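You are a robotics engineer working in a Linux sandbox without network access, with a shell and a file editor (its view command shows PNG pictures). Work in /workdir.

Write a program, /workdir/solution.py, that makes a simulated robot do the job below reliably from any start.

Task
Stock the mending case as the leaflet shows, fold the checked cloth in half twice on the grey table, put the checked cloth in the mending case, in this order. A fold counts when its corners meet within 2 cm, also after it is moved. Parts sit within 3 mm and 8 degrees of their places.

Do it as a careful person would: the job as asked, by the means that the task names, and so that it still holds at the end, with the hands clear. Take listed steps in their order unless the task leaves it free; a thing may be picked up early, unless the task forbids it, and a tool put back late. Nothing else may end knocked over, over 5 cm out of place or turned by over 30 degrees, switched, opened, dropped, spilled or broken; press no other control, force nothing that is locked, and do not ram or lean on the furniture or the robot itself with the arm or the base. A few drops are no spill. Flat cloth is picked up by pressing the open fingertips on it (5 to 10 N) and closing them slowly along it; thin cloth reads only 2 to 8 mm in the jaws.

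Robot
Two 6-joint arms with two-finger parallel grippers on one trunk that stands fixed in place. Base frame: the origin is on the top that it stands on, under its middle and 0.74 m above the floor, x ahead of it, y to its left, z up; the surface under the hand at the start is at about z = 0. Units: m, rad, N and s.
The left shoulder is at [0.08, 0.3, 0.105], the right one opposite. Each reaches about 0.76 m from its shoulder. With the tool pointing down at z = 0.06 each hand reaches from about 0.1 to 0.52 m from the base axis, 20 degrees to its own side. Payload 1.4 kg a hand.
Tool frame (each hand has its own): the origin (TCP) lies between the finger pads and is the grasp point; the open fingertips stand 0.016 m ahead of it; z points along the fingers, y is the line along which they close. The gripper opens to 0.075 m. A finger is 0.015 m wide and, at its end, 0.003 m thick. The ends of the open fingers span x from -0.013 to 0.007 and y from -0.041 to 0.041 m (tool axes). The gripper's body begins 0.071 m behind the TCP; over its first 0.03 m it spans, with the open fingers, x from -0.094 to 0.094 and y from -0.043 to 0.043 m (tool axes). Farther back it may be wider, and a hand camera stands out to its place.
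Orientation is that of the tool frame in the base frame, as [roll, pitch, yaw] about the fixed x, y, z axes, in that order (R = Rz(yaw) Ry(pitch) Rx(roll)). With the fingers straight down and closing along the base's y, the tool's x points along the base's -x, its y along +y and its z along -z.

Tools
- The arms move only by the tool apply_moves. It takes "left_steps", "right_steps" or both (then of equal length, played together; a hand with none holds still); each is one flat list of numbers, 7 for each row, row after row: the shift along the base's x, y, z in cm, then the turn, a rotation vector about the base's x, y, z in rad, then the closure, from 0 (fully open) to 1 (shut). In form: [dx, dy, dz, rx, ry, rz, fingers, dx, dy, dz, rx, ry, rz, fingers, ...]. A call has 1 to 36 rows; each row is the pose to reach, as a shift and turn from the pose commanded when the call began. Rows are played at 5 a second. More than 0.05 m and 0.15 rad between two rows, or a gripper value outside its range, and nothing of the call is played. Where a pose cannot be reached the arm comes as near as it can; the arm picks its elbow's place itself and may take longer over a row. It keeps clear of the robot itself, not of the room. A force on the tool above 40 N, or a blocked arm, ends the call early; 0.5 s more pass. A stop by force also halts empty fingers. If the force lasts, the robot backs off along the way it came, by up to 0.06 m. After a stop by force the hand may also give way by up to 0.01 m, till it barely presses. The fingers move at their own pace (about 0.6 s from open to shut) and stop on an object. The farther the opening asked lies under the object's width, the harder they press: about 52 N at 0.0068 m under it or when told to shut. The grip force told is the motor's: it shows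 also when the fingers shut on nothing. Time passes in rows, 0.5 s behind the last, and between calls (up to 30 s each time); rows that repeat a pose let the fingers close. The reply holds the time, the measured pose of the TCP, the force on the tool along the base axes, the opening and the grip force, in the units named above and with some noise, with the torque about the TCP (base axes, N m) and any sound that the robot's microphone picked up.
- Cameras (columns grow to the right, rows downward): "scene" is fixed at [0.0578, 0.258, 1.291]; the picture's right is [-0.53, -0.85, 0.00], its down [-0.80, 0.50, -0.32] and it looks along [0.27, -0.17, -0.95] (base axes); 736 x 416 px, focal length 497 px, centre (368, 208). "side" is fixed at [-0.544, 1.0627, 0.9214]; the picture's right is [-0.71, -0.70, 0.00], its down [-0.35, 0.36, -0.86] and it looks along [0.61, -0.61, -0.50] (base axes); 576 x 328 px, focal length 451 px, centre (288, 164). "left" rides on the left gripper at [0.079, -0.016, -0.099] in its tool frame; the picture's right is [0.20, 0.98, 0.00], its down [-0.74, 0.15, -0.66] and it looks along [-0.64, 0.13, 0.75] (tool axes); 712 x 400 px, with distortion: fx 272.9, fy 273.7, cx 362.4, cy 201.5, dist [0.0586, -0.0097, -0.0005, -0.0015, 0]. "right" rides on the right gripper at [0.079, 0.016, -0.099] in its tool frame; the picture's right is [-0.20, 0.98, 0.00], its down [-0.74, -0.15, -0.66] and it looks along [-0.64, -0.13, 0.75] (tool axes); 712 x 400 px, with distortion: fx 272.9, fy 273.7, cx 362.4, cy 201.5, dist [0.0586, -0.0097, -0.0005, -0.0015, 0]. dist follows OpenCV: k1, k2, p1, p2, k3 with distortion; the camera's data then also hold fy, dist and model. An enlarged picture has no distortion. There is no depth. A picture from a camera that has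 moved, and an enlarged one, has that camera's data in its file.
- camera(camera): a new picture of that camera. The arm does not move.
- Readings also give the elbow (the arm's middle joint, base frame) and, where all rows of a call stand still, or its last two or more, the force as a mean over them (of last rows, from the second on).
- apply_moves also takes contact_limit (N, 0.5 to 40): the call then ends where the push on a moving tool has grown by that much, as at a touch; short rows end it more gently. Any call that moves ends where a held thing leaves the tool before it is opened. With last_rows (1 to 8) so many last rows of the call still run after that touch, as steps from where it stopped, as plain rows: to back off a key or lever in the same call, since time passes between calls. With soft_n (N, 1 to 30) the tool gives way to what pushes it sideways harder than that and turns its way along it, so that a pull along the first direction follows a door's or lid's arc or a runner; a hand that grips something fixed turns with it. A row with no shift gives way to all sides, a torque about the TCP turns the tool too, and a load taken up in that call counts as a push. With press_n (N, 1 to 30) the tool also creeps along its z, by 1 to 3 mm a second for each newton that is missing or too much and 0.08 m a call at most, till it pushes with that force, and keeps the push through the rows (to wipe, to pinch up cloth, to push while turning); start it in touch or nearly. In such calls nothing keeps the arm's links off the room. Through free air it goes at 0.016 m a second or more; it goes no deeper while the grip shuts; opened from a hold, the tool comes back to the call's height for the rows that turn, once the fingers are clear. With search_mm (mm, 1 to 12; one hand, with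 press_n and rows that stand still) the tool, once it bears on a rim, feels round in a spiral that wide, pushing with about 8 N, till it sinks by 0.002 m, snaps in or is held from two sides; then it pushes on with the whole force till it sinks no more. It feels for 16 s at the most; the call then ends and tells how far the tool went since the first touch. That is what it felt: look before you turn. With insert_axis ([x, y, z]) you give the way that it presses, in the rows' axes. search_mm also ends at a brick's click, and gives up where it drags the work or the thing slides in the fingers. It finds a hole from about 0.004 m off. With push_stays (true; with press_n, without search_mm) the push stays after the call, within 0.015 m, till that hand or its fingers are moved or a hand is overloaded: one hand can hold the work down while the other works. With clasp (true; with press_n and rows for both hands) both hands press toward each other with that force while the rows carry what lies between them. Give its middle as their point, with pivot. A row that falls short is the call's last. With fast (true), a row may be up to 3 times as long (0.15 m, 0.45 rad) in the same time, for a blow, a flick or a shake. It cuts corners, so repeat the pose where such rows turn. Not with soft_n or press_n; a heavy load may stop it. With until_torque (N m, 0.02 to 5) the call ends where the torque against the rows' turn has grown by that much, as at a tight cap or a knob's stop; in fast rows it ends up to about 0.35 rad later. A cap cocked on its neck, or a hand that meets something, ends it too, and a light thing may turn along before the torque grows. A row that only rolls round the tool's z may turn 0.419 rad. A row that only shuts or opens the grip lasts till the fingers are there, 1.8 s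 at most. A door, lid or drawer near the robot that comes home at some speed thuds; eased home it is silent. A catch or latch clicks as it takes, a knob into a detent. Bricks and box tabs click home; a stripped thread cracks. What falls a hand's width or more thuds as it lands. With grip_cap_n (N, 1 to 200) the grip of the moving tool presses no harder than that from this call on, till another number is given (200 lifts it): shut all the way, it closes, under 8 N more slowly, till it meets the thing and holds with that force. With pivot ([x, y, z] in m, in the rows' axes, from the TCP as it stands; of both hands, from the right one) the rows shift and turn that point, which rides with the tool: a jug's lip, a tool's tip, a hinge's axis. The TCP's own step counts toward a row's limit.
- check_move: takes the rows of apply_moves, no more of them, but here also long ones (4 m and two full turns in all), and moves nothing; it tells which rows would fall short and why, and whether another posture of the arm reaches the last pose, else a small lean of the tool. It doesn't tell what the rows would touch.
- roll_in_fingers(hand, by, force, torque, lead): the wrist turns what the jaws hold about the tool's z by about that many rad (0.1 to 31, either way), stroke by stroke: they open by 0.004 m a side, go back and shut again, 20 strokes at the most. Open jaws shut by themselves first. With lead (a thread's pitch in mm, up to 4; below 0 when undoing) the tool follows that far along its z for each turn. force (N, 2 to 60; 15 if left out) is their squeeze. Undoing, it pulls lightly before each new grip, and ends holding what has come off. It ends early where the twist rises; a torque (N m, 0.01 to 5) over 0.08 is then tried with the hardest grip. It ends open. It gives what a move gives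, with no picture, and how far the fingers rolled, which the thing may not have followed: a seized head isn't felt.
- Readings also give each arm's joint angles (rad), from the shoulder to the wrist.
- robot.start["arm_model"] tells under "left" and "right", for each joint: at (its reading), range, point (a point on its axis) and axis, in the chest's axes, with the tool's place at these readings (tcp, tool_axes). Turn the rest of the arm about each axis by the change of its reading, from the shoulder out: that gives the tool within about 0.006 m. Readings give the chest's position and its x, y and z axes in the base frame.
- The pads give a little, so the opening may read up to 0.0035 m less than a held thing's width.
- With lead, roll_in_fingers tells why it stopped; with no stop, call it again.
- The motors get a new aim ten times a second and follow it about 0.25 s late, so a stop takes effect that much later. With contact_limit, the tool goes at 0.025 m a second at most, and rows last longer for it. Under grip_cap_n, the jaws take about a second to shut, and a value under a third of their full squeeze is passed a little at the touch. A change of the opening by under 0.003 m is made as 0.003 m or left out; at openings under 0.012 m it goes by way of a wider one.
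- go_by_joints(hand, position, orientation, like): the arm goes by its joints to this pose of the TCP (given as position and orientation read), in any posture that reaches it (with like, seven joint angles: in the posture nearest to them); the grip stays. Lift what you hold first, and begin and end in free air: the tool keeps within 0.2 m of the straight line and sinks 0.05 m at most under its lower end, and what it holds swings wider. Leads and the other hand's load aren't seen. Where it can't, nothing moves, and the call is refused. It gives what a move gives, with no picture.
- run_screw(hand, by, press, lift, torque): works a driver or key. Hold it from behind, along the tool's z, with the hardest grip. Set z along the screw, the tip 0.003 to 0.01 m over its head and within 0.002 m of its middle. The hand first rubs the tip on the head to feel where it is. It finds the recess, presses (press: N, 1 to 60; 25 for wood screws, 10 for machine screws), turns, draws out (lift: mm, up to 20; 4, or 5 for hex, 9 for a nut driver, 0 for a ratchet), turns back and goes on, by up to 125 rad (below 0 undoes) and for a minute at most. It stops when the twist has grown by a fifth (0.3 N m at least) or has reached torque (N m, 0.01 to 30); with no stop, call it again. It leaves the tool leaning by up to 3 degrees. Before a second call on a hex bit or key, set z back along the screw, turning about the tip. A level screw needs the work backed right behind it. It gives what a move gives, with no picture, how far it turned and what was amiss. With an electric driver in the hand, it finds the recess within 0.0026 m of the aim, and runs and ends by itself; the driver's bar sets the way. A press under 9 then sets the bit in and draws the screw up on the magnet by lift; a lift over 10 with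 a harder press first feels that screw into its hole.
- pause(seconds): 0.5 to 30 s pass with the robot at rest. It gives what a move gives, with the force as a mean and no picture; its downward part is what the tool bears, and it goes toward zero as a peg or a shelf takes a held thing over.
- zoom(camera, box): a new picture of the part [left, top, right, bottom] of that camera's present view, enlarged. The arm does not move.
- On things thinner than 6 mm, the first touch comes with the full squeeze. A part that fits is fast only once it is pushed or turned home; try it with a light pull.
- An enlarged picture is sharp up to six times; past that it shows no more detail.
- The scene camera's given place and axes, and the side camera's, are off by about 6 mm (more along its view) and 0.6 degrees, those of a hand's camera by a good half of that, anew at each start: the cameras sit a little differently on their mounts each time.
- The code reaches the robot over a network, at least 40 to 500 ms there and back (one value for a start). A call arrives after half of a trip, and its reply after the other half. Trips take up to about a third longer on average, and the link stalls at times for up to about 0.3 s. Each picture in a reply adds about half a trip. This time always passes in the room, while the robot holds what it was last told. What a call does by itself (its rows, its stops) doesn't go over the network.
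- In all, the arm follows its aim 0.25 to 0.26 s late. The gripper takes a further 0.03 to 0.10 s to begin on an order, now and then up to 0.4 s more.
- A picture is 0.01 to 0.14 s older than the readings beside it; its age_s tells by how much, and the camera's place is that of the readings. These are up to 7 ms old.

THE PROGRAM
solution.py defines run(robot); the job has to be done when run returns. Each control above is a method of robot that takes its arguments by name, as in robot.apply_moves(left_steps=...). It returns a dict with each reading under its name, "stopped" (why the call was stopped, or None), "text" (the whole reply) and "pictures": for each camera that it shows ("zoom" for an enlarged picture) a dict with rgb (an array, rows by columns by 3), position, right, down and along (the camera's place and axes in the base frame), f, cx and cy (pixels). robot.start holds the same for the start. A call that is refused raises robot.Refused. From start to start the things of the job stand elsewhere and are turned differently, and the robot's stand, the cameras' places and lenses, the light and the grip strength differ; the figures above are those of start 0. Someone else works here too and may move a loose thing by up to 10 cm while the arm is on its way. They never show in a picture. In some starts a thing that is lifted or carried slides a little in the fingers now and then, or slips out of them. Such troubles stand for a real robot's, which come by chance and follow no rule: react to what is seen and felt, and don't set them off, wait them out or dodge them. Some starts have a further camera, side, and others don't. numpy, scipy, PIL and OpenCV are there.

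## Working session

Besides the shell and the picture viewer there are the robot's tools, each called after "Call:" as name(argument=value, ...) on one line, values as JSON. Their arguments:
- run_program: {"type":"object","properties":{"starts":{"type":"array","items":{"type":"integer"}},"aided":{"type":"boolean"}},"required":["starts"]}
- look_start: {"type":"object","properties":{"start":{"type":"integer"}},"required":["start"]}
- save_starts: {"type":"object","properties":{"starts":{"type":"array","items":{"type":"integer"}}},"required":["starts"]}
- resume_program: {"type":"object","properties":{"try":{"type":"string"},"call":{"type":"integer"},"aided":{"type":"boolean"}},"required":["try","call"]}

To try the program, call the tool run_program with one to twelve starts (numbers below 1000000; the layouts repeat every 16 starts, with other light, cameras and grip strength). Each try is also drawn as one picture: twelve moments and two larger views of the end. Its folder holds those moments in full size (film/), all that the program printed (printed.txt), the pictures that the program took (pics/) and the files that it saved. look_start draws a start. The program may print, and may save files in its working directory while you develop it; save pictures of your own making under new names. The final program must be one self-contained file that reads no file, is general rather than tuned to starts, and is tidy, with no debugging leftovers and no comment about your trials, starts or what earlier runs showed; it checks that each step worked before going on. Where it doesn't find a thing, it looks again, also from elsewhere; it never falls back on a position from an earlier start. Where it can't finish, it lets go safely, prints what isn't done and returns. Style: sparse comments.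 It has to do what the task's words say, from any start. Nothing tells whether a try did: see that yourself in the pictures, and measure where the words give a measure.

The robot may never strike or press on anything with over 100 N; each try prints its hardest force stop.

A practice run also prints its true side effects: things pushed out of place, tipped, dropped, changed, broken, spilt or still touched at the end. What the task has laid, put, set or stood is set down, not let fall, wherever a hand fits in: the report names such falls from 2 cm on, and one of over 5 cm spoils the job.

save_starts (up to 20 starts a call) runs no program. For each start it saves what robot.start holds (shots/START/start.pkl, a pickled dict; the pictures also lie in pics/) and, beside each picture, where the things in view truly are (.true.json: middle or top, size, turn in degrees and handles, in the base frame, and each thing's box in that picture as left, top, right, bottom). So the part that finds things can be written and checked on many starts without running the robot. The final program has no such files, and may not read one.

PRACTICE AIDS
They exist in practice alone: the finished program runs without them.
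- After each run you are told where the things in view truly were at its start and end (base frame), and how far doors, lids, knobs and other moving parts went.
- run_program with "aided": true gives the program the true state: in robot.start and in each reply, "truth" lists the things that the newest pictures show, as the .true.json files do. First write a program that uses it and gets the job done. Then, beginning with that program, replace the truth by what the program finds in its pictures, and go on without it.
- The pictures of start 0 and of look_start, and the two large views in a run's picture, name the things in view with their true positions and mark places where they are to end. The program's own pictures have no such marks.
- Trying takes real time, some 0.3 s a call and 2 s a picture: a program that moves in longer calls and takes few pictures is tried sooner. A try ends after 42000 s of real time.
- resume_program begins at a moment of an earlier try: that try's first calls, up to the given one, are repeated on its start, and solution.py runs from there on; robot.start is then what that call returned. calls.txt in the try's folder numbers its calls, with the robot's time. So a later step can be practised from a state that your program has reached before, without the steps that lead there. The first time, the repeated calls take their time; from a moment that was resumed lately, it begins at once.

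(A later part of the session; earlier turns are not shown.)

Call:
run_program(starts=[400,405,406,412,414,415,408,410,409,403,404,401], aided=true)

```text
start 400: the program ran to its end; ended at 557 s after 316 calls; force stops 0; side effects: none; picture: runs/181_start400/film.png
truly, at the start (base frame, m): cotton spool middle [0.608, -0.289, 0.017], turned -85.0 degrees; cotton spool middle [0.57, -0.341, 0.017], turned -99.0 degrees; cotton spool middle [0.171, -0.197, 0.017], turned 55.0 degrees; cotton spool middle [0.337, -0.315, 0.017], turned 88.0 degrees; cotton spool middle [0.617, -0.213, 0.017], turned -111.0 degrees; pin pot middle [0.293, -0.381, 0.013], turned 149.0 degrees; thimble middle [0.333, -0.47, 0.011], turned -112.0 degrees; needle tube middle [0.398, -0.299, 0.031], turned 33.0 degrees; tape measure middle [0.475, -0.467, 0.008], turned -158.0 degrees; checked cloth middle [0.386, 0.232, 0.001], its own corners [[0.227, 0.417, 0.002], [0.205, 0.084, 0.001], [0.536, 0.055, 0.001], [0.559, 0.388, 0.001]], 100% lying open; grey table top [0.348, 0.08, 0.0], turned -90.0 degrees; mending case top [0.441, -0.142, 0.005], turned -90.0 degrees; mending case middle [0.398, -0.142, 0.017], turned -90.0 degrees; mending kit leaflet middle [0.647, 0.203, 0.143], turned -90.0 degrees
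truly, at the end (base frame, m): cotton spool middle [0.608, -0.289, 0.017], turned -85.0 degrees; cotton spool middle [0.57, -0.341, 0.017], turned -99.0 degrees; cotton spool middle [0.171, -0.197, 0.017], turned 55.0 degrees; cotton spool middle [0.337, -0.315, 0.017], turned 88.0 degrees; cotton spool middle [0.617, -0.213, 0.017], turned -111.0 degrees; pin pot middle [0.293, -0.381, 0.013], turned 149.0 degrees; thimble middle [0.333, -0.47, 0.011], turned -112.0 degrees; needle tube middle [0.398, -0.299, 0.031], turned 33.0 degrees; tape measure middle [0.475, -0.467, 0.008], turned -158.0 degrees; checked cloth middle [0.461, -0.146, 0.01], its own corners [[0.385, -0.069, 0.016], [0.385, -0.06, 0.006], [0.39, -0.055, 0.007], [0.392, -0.063, 0.012]], 27% lying open; grey table top [0.348, 0.08, 0.0], turned -90.0 degrees; mending case top [0.441, -0.142, 0.005], turned -90.0 degrees; mending case middle [0.398, -0.142, 0.017], turned -90.0 degrees

start 405: the program ran to its end; ended at 514 s after 360 calls; force stops 0; side effects: none; picture: runs/181_start405/film.png
truly, at the start (base frame, m): cotton spool middle [0.391, -0.34, 0.017], turned 119.0 degrees; cotton spool middle [0.42, -0.41, 0.017], turned 96.0 degrees; cotton spool middle [0.271, -0.38, 0.017], turned 52.0 degrees; cotton spool middle [0.318, -0.478, 0.017], turned -21.0 degrees; cotton spool middle [0.153, -0.262, 0.017], turned 86.0 degrees; pin pot middle [0.335, -0.321, 0.013], turned 126.0 degrees; thimble middle [0.583, -0.333, 0.011], turned 71.0 degrees; needle tube middle [0.445, -0.316, 0.031], turned 153.0 degrees; tape measure middle [0.223, -0.44, 0.008], turned 131.0 degrees; checked cloth middle [0.365, 0.21, 0.001], its own corners [[0.146, 0.317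, 0.002], [0.257, 0.003, 0.001], [0.572, 0.107, 0.001], [0.461, 0.422, 0.001]], 100% lying open; mending case top [0.441, -0.142, 0.005], turned -90.0 degrees; mending case middle [0.398, -0.142, 0.017], turned -90.0 degrees; mending kit leaflet middle [0.662, 0.301, 0.143], turned -94.0 degrees
truly, at the end (base frame, m): cotton spool middle [0.391, -0.34, 0.017], turned 119.0 degrees; cotton spool middle [0.42, -0.41, 0.017], turned 96.0 degrees; cotton spool middle [0.271, -0.38, 0.017], turned 52.0 degrees; cotton spool middle [0.318, -0.478, 0.017], turned -21.0 degrees; cotton spool middle [0.153, -0.262, 0.017], turned 86.0 degrees; pin pot middle [0.335, -0.321, 0.013], turned 126.0 degrees; thimble middle [0.583, -0.333, 0.011], turned 71.0 degrees; needle tube middle [0.445, -0.316, 0.031], turned 153.0 degrees; tape measure middle [0.223, -0.44, 0.008], turned 131.0 degrees; checked cloth middle [0.441, -0.146, 0.011], its own corners [[0.37, -0.058, 0.018], [0.366, -0.07, 0.006], [0.372, -0.063, 0.006], [0.366, -0.061, 0.018]], 25% lying open; grey table top [0.348, 0.08, 0.0], turned -90.0 degrees; mending case top [0.441, -0.142, 0.005], turned -90.0 degrees; mending case middle [0.398, -0.142, 0.017], turned -90.0 degrees

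start 406: the program ran to its end; ended at 569 s after 339 calls; force stops 0; side effects: none; picture: runs/181_start406/film.png
truly, at the start (base frame, m): cotton spool middle [0.381, -0.362, 0.017], turned -148.0 degrees; cotton spool middle [0.199, -0.219, 0.017], turned 176.0 degrees; cotton spool middle [0.358, -0.48, 0.017], turned -150.0 degrees; cotton spool middle [0.137, -0.377, 0.017], turned 28.0 degrees; cotton spool middle [0.444, -0.449, 0.017], turned 179.0 degrees; pin pot middle [0.237, -0.303, 0.013], turned 19.0 degrees; thimble middle [0.129, -0.243, 0.011], turned -41.0 degrees; needle tube middle [0.496, -0.3, 0.031], turned -67.0 degrees; tape measure middle [0.555, -0.318, 0.008], turned -37.0 degrees; checked cloth middle [0.4, 0.235, 0.001], its own corners [[0.222, 0.401, 0.002], [0.237, 0.067, 0.001], [0.569, 0.076, 0.001], [0.554, 0.409, 0.001]], 100% lying open; grey table top [0.348, 0.08, 0.0], turned -90.0 degrees; mending case top [0.441, -0.142, 0.005], turned -90.0 degrees; mending case middle [0.398, -0.142, 0.017], turned -90.0 degrees; mending kit leaflet middle [0.666, 0.253, 0.143], turned -89.0 degrees
truly, at the end (base frame, m): cotton spool middle [0.381, -0.362, 0.017], turned -148.0 degrees; cotton spool middle [0.199, -0.219, 0.017], turned 176.0 degrees; cotton spool middle [0.358, -0.48, 0.017], turned -150.0 degrees; cotton spool middle [0.137, -0.377, 0.017], turned 28.0 degrees; cotton spool middle [0.444, -0.449, 0.017], turned 179.0 degrees; pin pot middle [0.237, -0.303, 0.013], turned 19.0 degrees; thimble middle [0.129, -0.243, 0.011], turned -41.0 degrees; needle tube middle [0.496, -0.3, 0.031], turned -67.0 degrees; tape measure middle [0.555, -0.318, 0.008], turned -37.0 degrees; checked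 cloth middle [0.441, -0.152, 0.01], its own corners [[0.356, -0.072, 0.012], [0.358, -0.091, 0.006], [0.36, -0.09, 0.007], [0.359, -0.065, 0.01]], 27% lying open; grey table top [0.348, 0.08, 0.0], turned -90.0 degrees; mending case top [0.441, -0.142, 0.005], turned -90.0 degrees; mending case middle [0.398, -0.142, 0.017], turned -90.0 degrees; mending kit leaflet middle [0.666, 0.253, 0.143], turned -89.0 degrees

start 412: the program ran to its end; ended at 615 s after 359 calls; force stops 0; side effects: none; picture: runs/181_start412/film.png
truly, at the start (base frame, m): cotton spool middle [0.262, -0.296, 0.017], turned -46.0 degrees; cotton spool middle [0.373, -0.397, 0.017], turned -142.0 degrees; cotton spool middle [0.131, -0.433, 0.017], turned -128.0 degrees; cotton spool middle [0.579, -0.356, 0.017], turned -25.0 degrees; cotton spool middle [0.436, -0.303, 0.017], turned 135.0 degrees; pin pot middle [0.485, -0.388, 0.013], turned 57.0 degrees; thimble middle [0.306, -0.489, 0.011], turned -143.0 degrees; needle tube middle [0.636, -0.378, 0.031], turned 104.0 degrees; tape measure middle [0.141, -0.214, 0.008], turned 153.0 degrees; checked cloth middle [0.353, 0.18, 0.001], its own corners [[0.157, 0.325, 0.002], [0.21, -0.005, 0.001], [0.539, 0.041, 0.001], [0.487, 0.37, 0.001]], 100% lying open; grey table top [0.348, 0.08, 0.0], turned -90.0 degrees; mending case top [0.441, -0.142, 0.005], turned -90.0 degrees; mending case middle [0.398, -0.142, 0.017], turned -90.0 degrees; mending kit leaflet middle [0.664, 0.196, 0.143], turned -93.0 degrees
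truly, at the end (base frame, m): cotton spool middle [0.262, -0.296, 0.017], turned -46.0 degrees; cotton spool middle [0.373, -0.397, 0.017], turned -142.0 degrees; cotton spool middle [0.131, -0.433, 0.017], turned -128.0 degrees; cotton spool middle [0.579, -0.356, 0.017], turned -25.0 degrees; cotton spool middle [0.436, -0.303, 0.017], turned 135.0 degrees; pin pot middle [0.485, -0.388, 0.013], turned 57.0 degrees; thimble middle [0.306, -0.489, 0.011], turned -143.0 degrees; needle tube middle [0.636, -0.378, 0.031], turned 104.0 degrees; tape measure middle [0.141, -0.214, 0.008], turned 153.0 degrees; checked cloth middle [0.44, -0.148, 0.009], its own corners [[0.354, -0.081, 0.018], [0.359, -0.074, 0.006], [0.364, -0.065, 0.007], [0.358, -0.072, 0.014]], 28% lying open; grey table top [0.348, 0.08, 0.0], turned -90.0 degrees; mending case top [0.441, -0.142, 0.005], turned -90.0 degrees; mending kit leaflet middle [0.664, 0.196, 0.143], turned -93.0 degrees; mending case middle [0.398, -0.142, 0.017], turned -90.0 degrees

start 414: the program ran to its end; ended at 1093 s after 662 calls; force stops 0; side effects: none; picture: runs/181_start414/film.png
truly, at the start (base frame, m): cotton spool middle [0.465, -0.314, 0.017], turned 29.0 degrees; cotton spool middle [0.592, -0.308, 0.017], turned -33.0 degrees; cotton spool middle [0.27, -0.454, 0.017], turned 60.0 degrees; cotton spool middle [0.146, -0.342, 0.017], turned 137.0 degrees; cotton spool middle [0.273, -0.372, 0.017], turned 65.0 degrees; pin pot middle [0.342, -0.43, 0.013], turned 57.0 degrees; thimble middle [0.162, -0.124, 0.011], turned 9.0 degrees; needle tube middle [0.473, -0.396, 0.031], turned -18.0 degrees; tape measure middle [0.331, -0.327, 0.008], turned -177.0 degrees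; checked cloth middle [0.369, 0.211, 0.001], its own corners [[0.194, 0.38, 0.002], [0.203, 0.046, 0.001], [0.536, 0.049, 0.001], [0.526, 0.383, 0.001]], 100% lying open; grey table top [0.348, 0.08, 0.0], turned -90.0 degrees; mending case top [0.441, -0.142, 0.005], turned -90.0 degrees; mending case middle [0.398, -0.142, 0.017], turned -90.0 degrees; mending kit leaflet middle [0.674, 0.284, 0.143], turned -91.0 degrees
truly, at the end (base frame, m): cotton spool middle [0.465, -0.314, 0.017], turned 29.0 degrees; cotton spool middle [0.592, -0.308, 0.017], turned -33.0 degrees; cotton spool middle [0.27, -0.454, 0.017], turned 60.0 degrees; cotton spool middle [0.146, -0.342, 0.017], turned 137.0 degrees; cotton spool middle [0.273, -0.372, 0.017], turned 65.0 degrees; pin pot middle [0.342, -0.43, 0.013], turned 57.0 degrees; thimble middle [0.162, -0.124, 0.011], turned 9.0 degrees; needle tube middle [0.473, -0.396, 0.031], turned -18.0 degrees; tape measure middle [0.331, -0.327, 0.008], turned -177.0 degrees; checked cloth middle [0.453, -0.153, 0.01], its own corners [[0.379, -0.061, 0.019], [0.372, -0.081, 0.007], [0.381, -0.077, 0.007], [0.378, -0.068, 0.012]], 26% lying open; grey table top [0.348, 0.08, 0.0], turned -90.0 degrees; mending case top [0.441, -0.142, 0.005], turned -90.0 degrees; mending case middle [0.398, -0.142, 0.017], turned -90.0 degrees

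start 415: the program ran to its end; ended at 593 s after 328 calls; force stops 0; side effects: none; picture: runs/181_start415/film.png
truly, at the start (base frame, m): cotton spool middle [0.34, -0.462, 0.017], turned 42.0 degrees; cotton spool middle [0.438, -0.356, 0.017], turned 110.0 degrees; cotton spool middle [0.577, -0.315, 0.017], turned -36.0 degrees; cotton spool middle [0.215, -0.371, 0.017], turned 172.0 degrees; cotton spool middle [0.581, -0.475, 0.017], turned 101.0 degrees; pin pot middle [0.191, -0.281, 0.013], turned -2.0 degrees; thimble middle [0.186, -0.18, 0.011], turned -105.0 degrees; tape measure middle [0.149, -0.461, 0.008], turned -81.0 degrees; checked cloth middle [0.335, 0.195, 0.001], its own corners [[0.136, 0.335, 0.002], [0.197, 0.007, 0.001], [0.525, 0.061, 0.001], [0.464, 0.389, 0.001]], 100% lying open; grey table top [0.348, 0.08, 0.0], turned -90.0 degrees; mending case top [0.441, -0.142, 0.005], turned -90.0 degrees; mending case middle [0.398, -0.142, 0.017], turned -90.0 degrees; mending kit leaflet middle [0.659, 0.2, 0.143], turned -88.0 degrees
truly, at the end (base frame, m): cotton spool middle [0.34, -0.462, 0.017], turned 42.0 degrees; cotton spool middle [0.438, -0.356, 0.017], turned 110.0 degrees; cotton spool middle [0.577, -0.315, 0.017], turned -36.0 degrees; cotton spool middle [0.581, -0.475, 0.017], turned 101.0 degrees; pin pot middle [0.191, -0.281, 0.013], turned -2.0 degrees; thimble middle [0.186, -0.18, 0.011], turned -105.0 degrees; needle tube middle [0.269, -0.467, 0.031], turned -115.0 degrees; tape measure middle [0.149, -0.461, 0.008], turned -81.0 degrees; checked cloth middle [0.459, -0.143, 0.01], its own corners [[0.397, -0.059, 0.016], [0.382, -0.059, 0.006], [0.387, -0.051, 0.007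], [0.39, -0.056, 0.015]], 27% lying open; grey table top [0.348, 0.08, 0.0], turned -90.0 degrees; mending case top [0.441, -0.142, 0.005], turned -90.0 degrees; mending case middle [0.398, -0.142, 0.017], turned -90.0 degrees

start 408: the program ran to its end; ended at 753 s after 516 calls; force stops 0; side effects: none; picture: runs/181_start408/film.png
truly, at the start (base frame, m): cotton spool middle [0.224, -0.436, 0.017], turned 161.0 degrees; cotton spool middle [0.141, -0.548, 0.017], turned 29.0 degrees; cotton spool middle [0.245, -0.538, 0.017], turned 99.0 degrees; cotton spool middle [0.599, -0.375, 0.017], turned 159.0 degrees; cotton spool middle [0.349, -0.529, 0.017], turned -36.0 degrees; pin pot middle [0.399, -0.422, 0.013], turned 82.0 degrees; thimble middle [0.494, -0.403, 0.011], turned -43.0 degrees; needle tube middle [0.197, -0.478, 0.031], turned 24.0 degrees; tape measure middle [0.031, -0.447, 0.008], turned 172.0 degrees; checked cloth middle [0.335, 0.129, 0.001], its own corners [[0.145, 0.28, 0.002], [0.186, -0.051, 0.001], [0.516, -0.016, 0.001], [0.475, 0.315, 0.001]], 100% lying open; grey table top [0.298, -0.02, 0.0], turned -90.0 degrees; mending case top [0.391, -0.242, 0.005], turned -90.0 degrees; mending kit leaflet middle [0.611, 0.156, 0.143], turned -86.0 degrees; mending case middle [0.348, -0.242, 0.017], turned -90.0 degrees
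truly, at the end (base frame, m): cotton spool middle [0.224, -0.436, 0.017], turned 161.0 degrees; cotton spool middle [0.141, -0.548, 0.017], turned 29.0 degrees; cotton spool middle [0.245, -0.538, 0.017], turned 99.0 degrees; cotton spool middle [0.599, -0.375, 0.017], turned 159.0 degrees; cotton spool middle [0.349, -0.529, 0.017], turned -36.0 degrees; pin pot middle [0.399, -0.422, 0.013], turned 82.0 degrees; thimble middle [0.494, -0.403, 0.011], turned -43.0 degrees; needle tube middle [0.197, -0.478, 0.031], turned 24.0 degrees; tape measure middle [0.031, -0.447, 0.008], turned 172.0 degrees; checked cloth middle [0.394, -0.241, 0.01], its own corners [[0.306, -0.171, 0.017], [0.321, -0.17, 0.006], [0.311, -0.171, 0.006], [0.304, -0.163, 0.018]], 27% lying open; grey table top [0.298, -0.02, 0.0], turned -90.0 degrees; mending case top [0.391, -0.242, 0.005], turned -90.0 degrees; mending kit leaflet middle [0.611, 0.156, 0.143], turned -86.0 degrees; mending case middle [0.348, -0.242, 0.017], turned -90.0 degrees

start 410: the program ran to its end; ended at 454 s after 320 calls; force stops 0; side effects: none; picture: runs/181_start410/film.png
truly, at the start (base frame, m): cotton spool middle [0.123, -0.439, 0.017], turned -124.0 degrees; cotton spool middle [0.41, -0.429, 0.017], turned -116.0 degrees; cotton spool middle [0.235, -0.405, 0.017], turned 1.0 degrees; cotton spool middle [0.623, -0.323, 0.017], turned -165.0 degrees; cotton spool middle [0.309, -0.442, 0.017], turned -82.0 degrees; pin pot middle [0.337, -0.519, 0.013], turned -90.0 degrees; thimble middle [0.503, -0.441, 0.011], turned 87.0 degrees; needle tube middle [0.338, -0.589, 0.031], turned 54.0 degrees; tape measure middle [0.554, -0.508, 0.008], turned -115.0 degrees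; checked cloth middle [0.332, 0.099, 0.001], its own corners [[0.164, 0.275, 0.002], [0.159, -0.059, 0.001], [0.492, -0.07, 0.001], [0.496, 0.264, 0.001]], 100% lying open; grey table top [0.348, -0.02, 0.0], turned -90.0 degrees; mending case top [0.441, -0.242, 0.005], turned -90.0 degrees; mending kit leaflet middle [0.666, 0.09, 0.143], turned -88.0 degrees; mending case middle [0.398, -0.242, 0.017], turned -90.0 degrees
truly, at the end (base frame, m): cotton spool middle [0.123, -0.439, 0.017], turned -124.0 degrees; cotton spool middle [0.41, -0.429, 0.017], turned -116.0 degrees; cotton spool middle [0.235, -0.405, 0.017], turned 1.0 degrees; cotton spool middle [0.623, -0.323, 0.017], turned -165.0 degrees; cotton spool middle [0.309, -0.442, 0.017], turned -82.0 degrees; pin pot middle [0.337, -0.519, 0.013], turned -90.0 degrees; thimble middle [0.503, -0.441, 0.011], turned 87.0 degrees; needle tube middle [0.338, -0.589, 0.031], turned 54.0 degrees; tape measure middle [0.554, -0.508, 0.008], turned -115.0 degrees; checked cloth middle [0.44, -0.242, 0.011], its own corners [[0.363, -0.17, 0.017], [0.361, -0.17, 0.006], [0.368, -0.163, 0.007], [0.378, -0.14, 0.01]], 27% lying open; grey table top [0.348, -0.02, 0.0], turned -90.0 degrees; mending case top [0.441, -0.242, 0.005], turned -90.0 degrees; mending case middle [0.398, -0.242, 0.017], turned -90.0 degrees; mending kit leaflet middle [0.666, 0.09, 0.143], turned -88.0 degrees

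start 409: the program ran to its end; ended at 384 s after 263 calls; force stops 0; side effects: none; picture: runs/181_start409/film.png
truly, at the start (base frame, m): cotton spool middle [0.367, -0.557, 0.017], turned -92.0 degrees; cotton spool middle [0.422, -0.606, 0.017], turned 103.0 degrees; cotton spool middle [0.454, -0.67, 0.017], turned 170.0 degrees; cotton spool middle [0.14, -0.508, 0.017], turned 2.0 degrees; cotton spool middle [0.188, -0.489, 0.017], turned 12.0 degrees; pin pot middle [0.661, -0.443, 0.013], turned 84.0 degrees; thimble middle [0.395, -0.515, 0.011], turned 91.0 degrees; needle tube middle [0.45, -0.559, 0.031], turned -173.0 degrees; tape measure middle [0.298, -0.525, 0.008], turned -175.0 degrees; checked cloth middle [0.336, 0.042, 0.001], its own corners [[0.105, 0.118, 0.002], [0.256, -0.179, 0.001], [0.555, -0.034, 0.001], [0.404, 0.264, 0.001]], 100% lying open; grey table top [0.348, -0.12, 0.0], turned -90.0 degrees; mending case top [0.441, -0.342, 0.005], turned -90.0 degrees; mending kit leaflet middle [0.66, 0.069, 0.143], turned -92.0 degrees; mending case middle [0.398, -0.342, 0.017], turned -90.0 degrees
truly, at the end (base frame, m): cotton spool middle [0.367, -0.557, 0.017], turned -92.0 degrees; cotton spool middle [0.422, -0.606, 0.017], turned 103.0 degrees; cotton spool middle [0.454, -0.67, 0.017], turned 170.0 degrees; cotton spool middle [0.14, -0.508, 0.017], turned 2.0 degrees; cotton spool middle [0.188, -0.489, 0.017], turned 12.0 degrees; pin pot middle [0.661, -0.443, 0.013], turned 84.0 degrees; thimble middle [0.395, -0.515, 0.011], turned 91.0 degrees; needle tube middle [0.45, -0.559, 0.031], turned -173.0 degrees; tape measure middle [0.298, -0.525, 0.008], turned -175.0 degrees; checked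 cloth middle [0.463, -0.351, 0.01], its own corners [[0.386, -0.273, 0.019], [0.388, -0.272, 0.006], [0.391, -0.265, 0.006], [0.391, -0.266, 0.017]], 27% lying open; grey table top [0.348, -0.12, 0.0], turned -90.0 degrees; mending case top [0.441, -0.342, 0.005], turned -90.0 degrees; mending case middle [0.398, -0.342, 0.017], turned -90.0 degrees

start 403: the program ran to its end; ended at 386 s after 275 calls; force stops 0; side effects: none; picture: runs/181_start403/film.png
truly, at the start (base frame, m): cotton spool middle [0.429, -0.584, 0.017], turned 102.0 degrees; cotton spool middle [0.557, -0.492, 0.017], turned -61.0 degrees; cotton spool middle [0.473, -0.566, 0.017], turned -85.0 degrees; cotton spool middle [-0.007, -0.446, 0.017], turned 120.0 degrees; cotton spool middle [0.31, -0.71, 0.017], turned 102.0 degrees; pin pot middle [0.603, -0.441, 0.013], turned -161.0 degrees; thimble middle [0.214, -0.69, 0.011], turned 23.0 degrees; needle tube middle [0.584, -0.56, 0.031], turned -131.0 degrees; tape measure middle [0.243, -0.606, 0.008], turned 13.0 degrees; checked cloth middle [0.323, -0.017, 0.001], its own corners [[0.105, 0.092, 0.002], [0.213, -0.224, 0.001], [0.529, -0.122, 0.001], [0.421, 0.194, 0.001]], 100% lying open; grey table top [0.298, -0.17, 0.0], turned -90.0 degrees; mending case top [0.391, -0.392, 0.005], turned -90.0 degrees; mending kit leaflet middle [0.614, 0.011, 0.143], turned -91.0 degrees; mending case middle [0.348, -0.392, 0.017], turned -90.0 degrees
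truly, at the end (base frame, m): cotton spool middle [0.429, -0.584, 0.017], turned 102.0 degrees; cotton spool middle [0.557, -0.492, 0.017], turned -61.0 degrees; cotton spool middle [0.473, -0.566, 0.017], turned -85.0 degrees; cotton spool middle [-0.007, -0.446, 0.017], turned 120.0 degrees; cotton spool middle [0.31, -0.71, 0.017], turned 102.0 degrees; pin pot middle [0.603, -0.441, 0.013], turned -161.0 degrees; thimble middle [0.214, -0.69, 0.011], turned 23.0 degrees; needle tube middle [0.584, -0.56, 0.031], turned -131.0 degrees; tape measure middle [0.243, -0.606, 0.008], turned 13.0 degrees; checked cloth middle [0.392, -0.385, 0.012], its own corners [[0.309, -0.316, 0.013], [0.319, -0.3, 0.007], [0.322, -0.304, 0.008], [0.327, -0.305, 0.013]], 26% lying open; grey table top [0.298, -0.17, 0.0], turned -90.0 degrees; mending case top [0.391, -0.392, 0.005], turned -90.0 degrees; mending kit leaflet middle [0.614, 0.011, 0.143], turned -91.0 degrees; mending case middle [0.348, -0.392, 0.017], turned -90.0 degrees

start 404: the program ran to its end; ended at 426 s after 264 calls; force stops 0; side effects: none; picture: runs/181_start404/film.png
truly, at the start (base frame, m): cotton spool middle [0.238, -0.55, 0.017], turned -22.0 degrees; cotton spool middle [0.297, -0.564, 0.017], turned -26.0 degrees; cotton spool middle [0.179, -0.671, 0.017], turned -90.0 degrees; cotton spool middle [0.074, -0.525, 0.017], turned -172.0 degrees; cotton spool middle [0.421, -0.557, 0.017], turned 168.0 degrees; pin pot middle [0.36, -0.617, 0.013], turned -133.0 degrees; thimble middle [0.366, -0.712, 0.011], turned -142.0 degrees; needle tube middle [0.007, -0.447, 0.031], turned -57.0 degrees; tape measure middle [0.113, -0.59, 0.008], turned 7.0 degrees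; checked cloth middle [0.284, -0.082, 0.001], its own corners [[0.092, 0.068, 0.002], [0.136, -0.263, 0.001], [0.466, -0.226, 0.001], [0.423, 0.105, 0.001]], 100% lying open; grey table top [0.298, -0.17, 0.0], turned -90.0 degrees; mending case top [0.391, -0.392, 0.005], turned -90.0 degrees; mending case middle [0.348, -0.392, 0.017], turned -90.0 degrees; mending kit leaflet middle [0.611, -0.083, 0.143], turned -89.0 degrees
truly, at the end (base frame, m): cotton spool middle [0.238, -0.55, 0.017], turned -22.0 degrees; cotton spool middle [0.297, -0.564, 0.017], turned -26.0 degrees; cotton spool middle [0.179, -0.671, 0.017], turned -90.0 degrees; cotton spool middle [0.074, -0.525, 0.017], turned -172.0 degrees; cotton spool middle [0.421, -0.557, 0.017], turned 168.0 degrees; pin pot middle [0.36, -0.617, 0.013], turned -133.0 degrees; thimble middle [0.366, -0.712, 0.011], turned -142.0 degrees; needle tube middle [0.007, -0.447, 0.031], turned -57.0 degrees; tape measure middle [0.113, -0.59, 0.008], turned 7.0 degrees; checked cloth middle [0.41, -0.409, 0.01], its own corners [[0.336, -0.328, 0.019], [0.335, -0.331, 0.006], [0.335, -0.323, 0.008], [0.335, -0.323, 0.017]], 27% lying open; grey table top [0.298, -0.17, 0.0], turned -90.0 degrees; mending case top [0.391, -0.392, 0.005], turned -90.0 degrees; mending case middle [0.348, -0.392, 0.017], turned -90.0 degrees

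start 401: the program ran to its end; ended at 364 s after 265 calls; force stops 0; side effects: none; picture: runs/181_start401/film.png
truly, at the start (base frame, m): cotton spool middle [0.13, -0.549, 0.017], turned 121.0 degrees; cotton spool middle [0.202, -0.575, 0.017], turned -163.0 degrees; cotton spool middle [0.37, -0.457, 0.017], turned -91.0 degrees; cotton spool middle [0.022, -0.419, 0.017], turned 75.0 degrees; cotton spool middle [0.473, -0.537, 0.017], turned 107.0 degrees; pin pot middle [0.28, -0.479, 0.013], turned 41.0 degrees; thimble middle [0.557, -0.437, 0.011], turned 62.0 degrees; needle tube middle [0.431, -0.588, 0.031], turned 64.0 degrees; tape measure middle [0.617, -0.387, 0.008], turned 70.0 degrees; checked cloth middle [0.334, 0.078, 0.001], its own corners [[0.124, 0.201, 0.002], [0.21, -0.121, 0.001], [0.533, -0.041, 0.001], [0.446, 0.281, 0.001]], 100% lying open; grey table top [0.298, -0.07, 0.0], turned -90.0 degrees; mending case top [0.391, -0.292, 0.005], turned -90.0 degrees; mending case middle [0.348, -0.292, 0.017], turned -90.0 degrees; mending kit leaflet middle [0.614, 0.014, 0.143], turned -91.0 degrees
truly, at the end (base frame, m): cotton spool middle [0.13, -0.549, 0.017], turned 121.0 degrees; cotton spool middle [0.202, -0.575, 0.017], turned -163.0 degrees; cotton spool middle [0.37, -0.457, 0.017], turned -91.0 degrees; cotton spool middle [0.022, -0.419, 0.017], turned 75.0 degrees; cotton spool middle [0.473, -0.537, 0.017], turned 107.0 degrees; pin pot middle [0.28, -0.479, 0.013], turned 41.0 degrees; thimble middle [0.557, -0.437, 0.011], turned 62.0 degrees; needle tube middle [0.431, -0.588, 0.031], turned 64.0 degrees; tape measure middle [0.617, -0.387, 0.008], turned 70.0 degrees; checked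 cloth middle [0.409, -0.302, 0.011], its own corners [[0.325, -0.226, 0.016], [0.339, -0.217, 0.007], [0.345, -0.214, 0.007], [0.334, -0.221, 0.012]], 27% lying open; grey table top [0.298, -0.07, 0.0], turned -90.0 degrees; mending case top [0.391, -0.292, 0.005], turned -90.0 degrees
```

```bash
cd /workdir; python3 f13.py 181 v; python3 f18.py 181; python3 t111.py 181; grep -h -o "splays 0.6.*" runs/181*/log.txt | tr '\n' ' '
```

```text
181_start410 gross
181/400 11,-2,12 2,2,8 -4,2,0 M19 | 12,-2,10 6,4,6 -2,2,0 M17 |
181/401 12,-10,10 4,-8,8 -4,0,0 M20 | 10,-17,9 6,-8,5 -2,3,0 M25 |
181/403 18,2,12 3,2,10 1,-2,0 M23 | 14,-12,6 3,6,6 2,2,0 M21 |
181/404 0,1,12 -4,-2,10 -2,-2,0 M13 | 1,1,12 -4,0,10 -4,0,1 M13 |
181/405 -7,2,10 -5,-4,11 -4,2,0 M15 | -8,1,12 -6,-3,12 -4,3,0 M17 |
181/406 -20,6,8 -28,0,4 -2,1,0 M30 | -18,-3,6 -26,0,4 0,1,0 M26 |
181/408 5,-12,10 -6,-14,9 2,-6,0 M22 | 0,-10,11 -8,-12,12 0,-5,0 M21 |
181/409 4,9,9 -2,1,12 -3,1,0 M13 | 4,-4,13 -2,2,11 -4,2,0 M16 |
181/412 6,-6,11 2,-4,8 -4,2,0 M16 | 12,-8,12 2,-4,8 -4,2,0 M21 |
181/414 -23,3,10 -13,0,4 -4,3,0 M29 | -18,2,12 -11,2,5 -2,4,0 M24 |
181/415 -2,5,7 0,-2,7 -4,1,0 M11 | 4,12,10 1,6,8 -4,2,0 M18 |
11 mean [ 0.4 -0.1 10.1] [-4.4 -2.5  8.3] [-2.5  0.2  0.2] sd [12.1  6.2  1.8] [8.9 4.4 2.5] [2.  2.5 0.2] M 11 13 13 15 16 19 20 22 23 29 30
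11 mean [ 1.1 -3.5 10. ] [-3.5 -0.6  7.8] [-2.1  1.5  0.3] sd [11.   7.6  2.5] [8.6 5.4 2.9] [2.  2.4 0.3] M 13 16 17 17 18 21 21 21 24 25 26
soft fail 0.58, with shift (-3, 4) 0.52
181/415  3-0:-12,-1  c0-t:16,-28  g3.2 n1 h0:0,-22,8    h3:-5,-29,10  L:20,32,16  l -9 o:2,8,11     0,-1,11     F:-2,5,7     0,-2,7     M11 18
181/404  3-0:-12,-2  c0-t:13,-31  g2.4 n1 h0:0,-17,9    h3:-7,-32,16  L:14,38,12  l -3 o:4,10,16    -4,2,16     F:0,1,12     -4,-2,10   M13 14
181/409  3-0:-13,2   c0-t:15,-30  g3.5 n1 h0:0,-25,6    h3:-4,-29,14  L:18,30,12  l -4 o:6,9,10     -2,1,13     F:4,9,9      -2,1,12    M14 16
181/405  3-0:-12,-5  c0-t:17,-30  g3.2 n1 h0:11,-17,11  h3:10,-26,11  L:24,34,16  l-11 o:6,3,18     -4,-2,13    F:-7,2,10    -5,-4,11   M15 17
181/412  3-0:-13,-3  c0-t:21,-31  g2.6 n1 h0:-3,-23,14  h3:-5,-32,17  L:20,36,13  l -2 o:10,0,14    4,-2,15     F:6,-6,11    2,-4,8     M16 22
181/400  3-0:-13,-2  c0-t:17,-26  g2.5 n1 h0:0,-12,6    h3:-4,-16,14  L:19,34,15  l -5 o:11,7,14    3,4,13      F:11,-2,12   2,2,8      M20 17
181/401  3-0:-13,0   c0-t:13,-34  g2.6 n1 h0:0,-21,13   h3:-2,-33,13  L:18,30,10  l-11 o:11,-5,10   4,-7,10     F:12,-10,10  4,-8,8     M21 25
181/408  3-0:-6,8    c0-t:9,-33   g2.6 n3 h0:10,-20,14  h3:7,-17,16   L:16,34,14  l-13 o:8,-6,17    -6,-4,17    F:5,-12,10   -6,-14,9   M22 22
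181/403  3-0:-12,0   c0-t:9,-35   g2.7 n1 h0:0,-25,9    h3:-1,-31,12  L:22,36,8   l -6 o:20,6,12    2,4,11      F:18,2,12    3,2,10     M23 21
181/414  3-0:-17,1   c0-t:16,-28  g3.3 n1 h0:10,-20,-5  h3:4,-24,9    L:18,28,14  l -9 o:-12,5,20   -13,0,6     F:-23,3,10   -13,0,4    M29 24
181/406  3-0:-12,-1  c0-t:19,-27  g2.9 n1 h0:-2,-9,6    h3:-7,-17,21  L:21,34,16  l -2 o:0,18,14    -28,6,0     F:-20,6,8    -28,0,4    M30 26
181/410  3-0:-13,11  c0-t:15,-33  g3.4 n1 h0:1,-21,9    h3:-1,-27,10  L:18,37,16  l-17 o:4,14,22    -6,6,18     F:0,-3,10    -29,-3,0   M33 35
181/400 seen 157.3 tip 146.4 d -20.0  tip-seen -10.9 z 3.0 gap [('2.8', '2.5')] M 20 ['1.3199', '-2.4883', '2.0197']
181/401 seen 149.8 tip 143.9 d -17.5  tip-seen -5.9 z 2.0 gap [('2.9', '2.6')] M 21 ['9.9', '-2.2559', '1.18']
181/403 seen 150.1 tip 146.1 d -22.1  tip-seen -4.0 z 3.0 gap [('3.0', '2.7')] M 23 ['-1.2677', '0.7887', '-0.5244']
181/404 seen 150.6 tip 145.2 d -21.1  tip-seen -5.4 z -2.0 gap [('2.7', '2.4')] M 13 ['-1.0575', '-0.4144', '-0.634']
181/405 seen 150.3 tip 142.4 d -16.9  tip-seen -7.9 z 3.0 gap [('2.8', '3.2')] M 15 ['5.8', '7.1', '3.4', '1.4829']
181/406 seen 153.3 tip 144.2 d -19.4  tip-seen -9.1 z 3.0 gap [('2.5', '2.9')] M 30 ['-5.6', '9.4', '1.8483']
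181/408 seen 146.8 tip 142.1 d -13.7  tip-seen -4.7 z 1.0 gap [('1.7', '2.2'), ('1.7', '1.7'), ('1.7', '2.6')] M 22 ['8.7', '0.9916', '7.8', '-0.6475']
181/409 seen 156.2 tip 151.8 d -24.5  tip-seen -4.4 z -2.0 gap [('3.5', '3.5')] M 14 ['-4.6', '4.5', '1.4851']
181/410 seen 157.7 tip 151.8 d -22.0  tip-seen -5.9 z 2.0 gap [('4.0', '3.4')] M 33 ['5.9', '13.9', '-1.0615', '0.1855']
181/412 seen 146.0 tip 145.2 d -16.6  tip-seen -0.8 z 2.0 gap [('2.7', '2.6')] M 16 ['1.9634', '-1.2932', '3.9']
181/414 seen 157.0 tip 150.0 d -0.9  tip-seen -7.0 z 3.0 gap [('2.7', '3.3')] M 29 ['13.3', '-2.2962', '6.6', '2.5909']
181/415 seen 158.2 tip 148.9 d -17.7  tip-seen -9.3 z 2.0 gap [('2.3', '3.2')] M 11 ['0.7572', '1.6213', '4.4', '0.5436']
splays 0.68 0.47 splays 0.68 0.43 splays 0.68 0.43 splays 0.68 0.43 splays 0.68 0.43 splays 0.68 0.43 splays 0.68 0.43 splays 0.68 0.43 splays 0.68 0.43 splays 0.68 0.63 splays 0.68 0.43 splays 0.68 0.43 
```

```bash
cd /workdir && cat t107.py; cat f18.py; ./lg 181_start414 'TROUBLE|GAP|behind|splays' | cut -c1-200
```

```text
import f18,sys,re,numpy as np
f=lambda v:','.join('%d'%round(x) for x in v)
R=[]
for d in f18.load(sys.argv[1]):
    N=d['N']
    if 'checked' not in N: continue
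    p,l,s,c=[N[k][0] for k in ('pressed','loaded','shut','checked')]
    b=float(re.findall(r'NOTE behind (\S+)',d['text'])[0])
    cls='L' if b>.12 else 'B' if (N['down'][-1][0]-N['down'][-1][5])[0]>0 else 'A'
    R.append((cls,f18.M(d['fold']),*(p[0]-p[5])[:2],*(p[3]-p[5])[:2],p[3][2],p[5][2],*(l[5]-p[5])[[0]],*(s[5]-p[5]),(c[5]-s[5])[0],(s[4]-p[4])[0],(c[4]-s[4])[0],*(s[0]-s[5]),(s[1]-p[1])[0],float(d['gap'][0][0]),float(d['gap'][0][1])))
    if cls=='L': print(d['name'],f(R[-1][1:]))
print('    M  c0x c0y c3x c3y c3z tz load shutx y z chk | Lshut Lchk | s0 xyz | c1move gaps')
np.set_printoptions(precision=1,suppress=True,linewidth=200)
for k in 'ABL':
    A=np.array([r[1:] for r in R if r[0]==k]); print(k,len(A),(A[:,0]>20).sum(),A.mean(0),'\n      ',A.std(0))
"""f18.py REGEX: stage table for fold 2"""
import sys,os,re,numpy as np,pickle
M=lambda d:np.linalg.norm(d[:,None]-d[None],axis=-1).max()
def last(t):
    m=re.findall(r'@\S+ 3:(\S+) 2:(\S+) 1:(\S+) \| max (\d+)',re.findall(r'cloth .*max.*',t)[-1])
    if not m: return None
    d=np.array([[0,0,0]]+[[float(x) for x in w.split(',')] for w in m[-1][:3]]); return d-d[2:].mean(0)
def load(rx):
  out=[]
  for r in sorted(os.listdir('runs')):
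    if not re.match(rx,r) or not os.path.exists(f'runs/{r}/log.txt'): continue
    t=open(f'runs/{r}/log.txt').read()
    if 'STATE fold2' not in t or 'STATE ready2' not in t: continue
    s=t[t.rindex('STATE ready2'):t.index('STATE fold2')]
    N={}
    for tag,a,b in re.findall(r'now (\w+) (.*) \| (.*)',s):
        N.setdefault(tag,[]).append(np.array([[float(x) for x in w.split(',')] for w in (a+' '+b).split()]))
    if 'down' not in N or len(N['open'])<3: continue
    out.append(dict(name=r.replace('_start','/'),N=N,gap=re.findall(r'GAP (\S+) (\S+)',s),fold=last(s),end=last(t) if 'overhang' in t else None,text=s,all=t))
  return out
if __name__=='__main__':
  f=lambda v:','.join('%d'%round(x) for x in v)
  rows=[]
  for d in load(sys.argv[1]):
    N=d['N']; p=N['pressed'][-1]; dn=N['down'][-1]; mid=lambda a:a[1:3].mean(0); o=N['open'][-3:]; e=d['end']
    rows.append((M(d['fold']),f"{d['name']:8s} 3-0:{f((p[3]-p[0])[:2]):7s} c0-t:{f((p[0]-p[5])[:2]):7s} g{d['gap'][-1][1]} n{len(d['gap'])} h0:{f(dn[0]-dn[5]):10s} h3:{f(dn[3]-dn[5]):10s} L:{f(dn[5]-mid(dn)):9s} l{dn[4][0]-dn[5][0]:3.0f} o:{f(o[0][0]-mid(o[0])):11s}{f(o[0][3]-mid(o[0])):11s} F:{f(d['fold'][0]):10s} {f(d['fold'][1]):10s} M{M(d['fold']):.0f} "+(f"{M(e):.0f}" if e is not None else '')))
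  for _,r in sorted(rows): print(r)
25 45s splays 0.15 0.51
51 85s GAP 2.9 2.5
204 340s TROUBLE the cloth does not slide [('persist', 2529), ('fold_twice', 2416), ('fold', 2403), ('arrange', 2396)]
332 565s TROUBLE the cloth does not slide [('persist', 2529), ('fold_twice', 2416), ('fold', 2403), ('arrange', 2396)]
458 784s TROUBLE the cloth does not slide [('persist', 2529), ('fold_twice', 2416), ('fold', 2403), ('arrange', 2396)]
500 859s splays 0.68 0.43
526 900s GAP 2.7 3.3
528 902s NOTE behind 0.0
635 1062s GAP 3.4
655 1084s GAP 3.4 room [0.0119]
```

```bash
cd /workdir && ./lg 181_start414 | sed -n '/STATE fold1/,/TROUBLE/p' | cut -c1-190; ./lg 181_start408 | sed -n '/STATE fold1/,/ready2/p' | cut -c1-190 | grep -v TIGHT; for r in runs/18[01]_*; do echo -n "$(sed -n '/STATE fold1/,/ready2/p' $r/log.txt | grep -c ' slide ') "; done
```

```text
98 152s STATE fold1
107 174s slide [0.2228 0.1353 0. ] -1.4831 left [0.4 0.21 0.26 0.17] expect sheet [223. 168.] -0.09 [171. 350.] 0.91
111 181s cloth sheet [252. 166.] 0.15 [172. 338.] 0.88 | 03:-4,-14 z1,3 12:-8,-10 z1,2 | max 14 0.024 0.49
119 198s slide [0.2228 0.1353 0. ] -1.7234 left [0.23 0.15 0.2 0.13] expect sheet [230. 151.] 0.15 [172. 338.] 0.88
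126 208s cloth sheet [231. 151.] 0.14 [172. 339.] 0.91 | 03:-4,-16 z1,3 12:-8,-8 z1,2 | max 16 0.022 0.51
134 224s slide [0.2228 0.1353 0. ] -1.7146 left [0.21 0.14 0.2 0.13] expect sheet [231. 151.] 0.14 [172. 339.] 0.91
144 241s cloth sheet [224. 153.] 0.15 [171. 348.] 0.90 | 03:-3,-16 z1,3 12:-9,-9 z1,2 | max 16 0.022 0.51
153 256s slide [0.2228 0.1353 0. ] -1.7218 right [0.2 0.19 0.2 0.19] expect sheet [224. 153.] 0.15 [171. 348.] 0.90
161 267s cloth sheet [226. 148.] 0.14 [172. 340.] 0.91 | 03:-3,-16 z1,3 12:-9,-9 z1,2 | max 16 0.022 0.51
169 282s slide [0.2228 0.1353 0. ] -1.7097 left [0.21 0.13 0.2 0.13] expect sheet [226. 148.] 0.14 [172. 340.] 0.91
175 291s cloth sheet [226. 148.] 0.13 [171. 341.] 0.92 | 03:-3,-16 z1,3 12:-9,-9 z1,2 | max 16 0.021 0.51
184 308s slide [0.2228 0.1353 0. ] -1.7027 left [0.25 0.14 0.26 0.14] expect sheet [226. 148.] 0.13 [171. 341.] 0.92
190 316s cloth sheet [226. 148.] 0.13 [172. 341.] 0.92 | 03:-3,-16 z1,3 12:-9,-8 z1,2 | max 16 0.019 0.51
198 332s slide [0.2228 0.1353 0. ] -1.7027 left [0.21 0.13 0.21 0.13] expect sheet [226. 148.] 0.13 [172. 341.] 0.92
204 340s cloth sheet [225. 148.] 0.13 [171. 341.] 0.92 | 03:-3,-16 z1,3 12:-9,-8 z1,2 | max 16 0.02 0.51
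204 340s TROUBLE the cloth does not slide [('persist', 2529), ('fold_twice', 2416), ('fold', 2403), ('arrange', 2396)]
218 262s STATE fold1
242 306s slide [0.2659 0.0737 0. ] -1.5609 right [0.41 0.01 0.14 -0.02] expect sheet [256. 84.] -1.13 [174. 346.] 0.91
245 311s cloth sheet [254. 81.] -1.14 [173. 342.] 0.92 | 03:-10,-6 z1,2 12:0,-6 z2,1 | max 11 0.017 0.54
269 356s slide [0.2659 0.0737 0. ] -0.4264 left [0.36 0.18 0.42 0.09] expect sheet [278. 55.] -1.52 [173. 342.] 0.92
272 360s cloth sheet [281. 54.] -1.55 [172. 342.] 0.93 | 03:-11,-2 z1,2 12:-3,-5 z2,1 | max 11 0.017 0.53
291 392s slide [0.2659 0.0737 0. ] -0.0202 left [0.24 0.09 0.23 0.12] expect sheet [276. 61.] -1.56 [172. 342.] 0.93
294 396s cloth sheet [271. 66.] -1.57 [171. 342.] 0.93 | 03:-11,-2 z1,2 12:-3,-5 z2,1 | max 11 0.016 0.53
294 396s splays 0.68 0.43
294 396s STATE ready2
3 1 1 1 6 5 3 1 3 5 6 5 4 1 1 1 3 4 3 1 2 6 26 3 
```

```bash
cd /workdir && cat > sl <<'E'
for r in "$@"; do echo "== $r"; sed -n '/STATE fold1/,/ready2/p' runs/$r/log.txt | grep -E ' slide | cloth sheet' | tr -s ' ' | sed -E 's/^ ?[0-9]+ [0-9]+s //; s/slide \[[^]]*\]//; s/\[ ?1[67][0-9]\. 3[0-9.]*\] 0\.[0-9]*//; s/ z[0-9,-]*//g; s/\| max.*//; s/(expect|cloth) sheet//' | paste - -; done
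E
sh sl 180_start405 180_start406 180_start412 180_start415 181_start400 177_start501 177_start502 178_start0 180_start401
```

```text
== 180_start405
 -1.514 left [0.36 0.17 0.17 0.14]  [206. 169.] -0.78 	 [208. 169.] -0.78  | 03:-11,-8 12:-10,2 
 -0.7896 left right [0.29 0.25 0.33 0.19] [0.12 0.08 0.11 0.1 ]  [218. 146.] -1.12 	 [219. 145.] -1.11  | 03:-13,-4 12:-8,4 
 -0.4594 left right [0.36 0.2 0.36 0.16] [0.14 0.09 0.13 0.11]  [219. 143.] -1.26 	 [220. 141.] -1.25  | 03:-12,-2 12:-8,6 
 -0.3163 left right [0.33 0.18 0.33 0.18] [0.11 0.1 0.1 0.1 ]  [220. 141.] -1.25 	 [222. 140.] -1.26  | 03:-12,-3 12:-7,6 
 -0.309 left right [0.34 0.18 0.33 0.18] [0.11 0.1 0.1 0.11]  [222. 140.] -1.26 	 [222. 142.] -1.26  | 03:-12,-3 12:-7,6 
 -0.3108 left [0.32 0.19 0.35 0.14]  [234. 124.] -1.45 	 [230. 123.] -1.46  | 03:-13,0 12:-7,7 
== 180_start406
 -1.5195 left [0.4 0.08 0.24 0.05]  [293. 162.] -0.76 	 [294. 162.] -0.80  | 03:-12,-9 12:-10,1 
 -0.7737 left right [0.38 0.25 0.34 0.16] [0.21 0.08 0.11 0.11]  [230. 134.] -1.33 	 [231. 136.] -1.35  | 03:-15,-2 12:-7,7 
 -0.2247 left right [0.35 0.16 0.34 0.16] [0.11 0.11 0.11 0.11]  [231. 136.] -1.35 	 [228. 134.] -1.34  | 03:-14,-2 12:-8,6 
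 -0.2299 left right [0.34 0.16 0.34 0.16] [0.11 0.11 0.11 0.11]  [228. 134.] -1.34 	 [227. 134.] -1.33  | 03:-15,-2 12:-8,6 
 -0.2358 left right [0.34 0.16 0.34 0.16] [0.11 0.11 0.11 0.11]  [227. 134.] -1.33 	 [226. 134.] -1.33  | 03:-15,-2 12:-8,7 
== 180_start412
 -1.5355 left [0.4 0.09 0.23 0.06]  [285. 176.] -0.75 	 [286. 178.] -0.79  | 03:-11,-6 12:-4,-1 
 -0.784 left right [0.37 0.26 0.34 0.16] [0.2 0.09 0.1 0.11]  [228. 138.] -1.33 	 [227. 140.] -1.34  | 03:-12,-2 12:-4,2 
 -0.2274 left right [0.34 0.17 0.34 0.16] [0.11 0.11 0.1 0.11]  [227. 140.] -1.34 	 [225. 138.] -1.35  | 03:-12,-2 12:-5,1 
 -0.225 left right [0.34 0.16 0.34 0.16] [0.11 0.11 0.1 0.11]  [225. 138.] -1.35 	 [225. 137.] -1.34  | 03:-12,-1 12:-4,1 
 -0.2298 left right [0.34 0.16 0.34 0.16] [0.11 0.11 0.11 0.11]  [225. 137.] -1.34 	 [225. 138.] -1.34  | 03:-12,-1 12:-4,1 
== 180_start415
 -1.4991 left [0.4 0.21 0.25 0.17]  [223. 167.] -0.07 	 [281. 176.] 0.06  | 03:-7,-9 12:-2,-7 
 -1.6315 left [0.32 0.05 0.14 0.05]  [209. 163.] -0.70 	 [215. 188.] -0.57  | 03:-8,-9 12:-9,0 
 -1.0037 left right [0.28 0.29 0.34 0.16] [0.15 0.09 0.11 0.11]  [224. 139.] -1.26 	 [224. 141.] -1.24  | 03:-11,-1 12:-7,5 
 -0.3307 left right [0.34 0.18 0.34 0.15] [0.11 0.1 0.1 0.12]  [223. 137.] -1.35 	 [224. 136.] -1.35  | 03:-12,0 12:-7,6 
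 -0.2227 left right [0.34 0.16 0.34 0.16] [0.11 0.11 0.11 0.11]  [224. 136.] -1.35 	 [224. 136.] -1.35  | 03:-12,1 12:-7,5 
== 181_start400
 -1.4913 left [0.32 0.11 0.13 0.11]  [222. 156.] -0.79 	 [223. 155.] -0.81  | 03:-13,-5 12:-9,2 
 -0.7618 left right [0.31 0.24 0.34 0.15] [0.14 0.07 0.11 0.11]  [226. 134.] -1.31 	 [227. 131.] -1.31  | 03:-13,2 12:-7,6 
 -0.26 left right [0.37 0.16 0.37 0.14] [0.14 0.1 0.14 0.11]  [226. 131.] -1.38 	 [227. 130.] -1.37  | 03:-13,2 12:-6,6 
 -0.197 left right [0.34 0.15 0.34 0.15] [0.11 0.11 0.11 0.11]  [227. 130.] -1.37 	 [227. 130.] -1.37  | 03:-13,3 12:-6,6 
== 177_start501
 -1.4899 left [0.37 0.07 0.13 0.11]  [234. 167.] -1.15 	 [238. 167.] -1.19  | 03:-12,-2 12:-8,6 
 -0.3787 left right [0.35 0.21 0.4 0.16] [0.13 0.12 0.17 0.11]  [280. 139.] -1.36 	 [274. 139.] -1.36  | 03:-12,0 12:-7,8 
 -0.213 left [0.33 0.17 0.36 0.15]  [285. 132.] -1.44 	 [287. 129.] -1.47  | 03:-12,1 12:-6,9 
== 177_start502
 -1.5023 left [0.39 0.08 0.15 0.09]  [247. 170.] -1.15 	 [253. 168.] -1.18  | 03:-15,-13 12:-14,6 
 -0.3887 left [0.34 0.21 0.37 0.13]  [281. 129.] -1.53 	 [280. 130.] -1.55  | 03:-18,-6 12:-11,11 
== 178_start0
 -1.4908 left [0.38 0.09 0.14 0.08]  [237. 156.] -1.15 	 [238. 158.] -1.18  | 03:-14,-1 12:-6,5 
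 -0.3883 left [0.26 0.2 0.32 0.17]  [279. 138.] -1.44 	 [275. 141.] -1.44  | 03:-13,3 12:-6,6 
== 180_start401
 -1.5204 left right [0.37 0.23 0.4 0.04] [ 0.35 -0.01 0.16 0.04]  [289. 42.] -1.51 	 [292. 46.] -1.54  | 03:-14,-1 12:-5,1 
```

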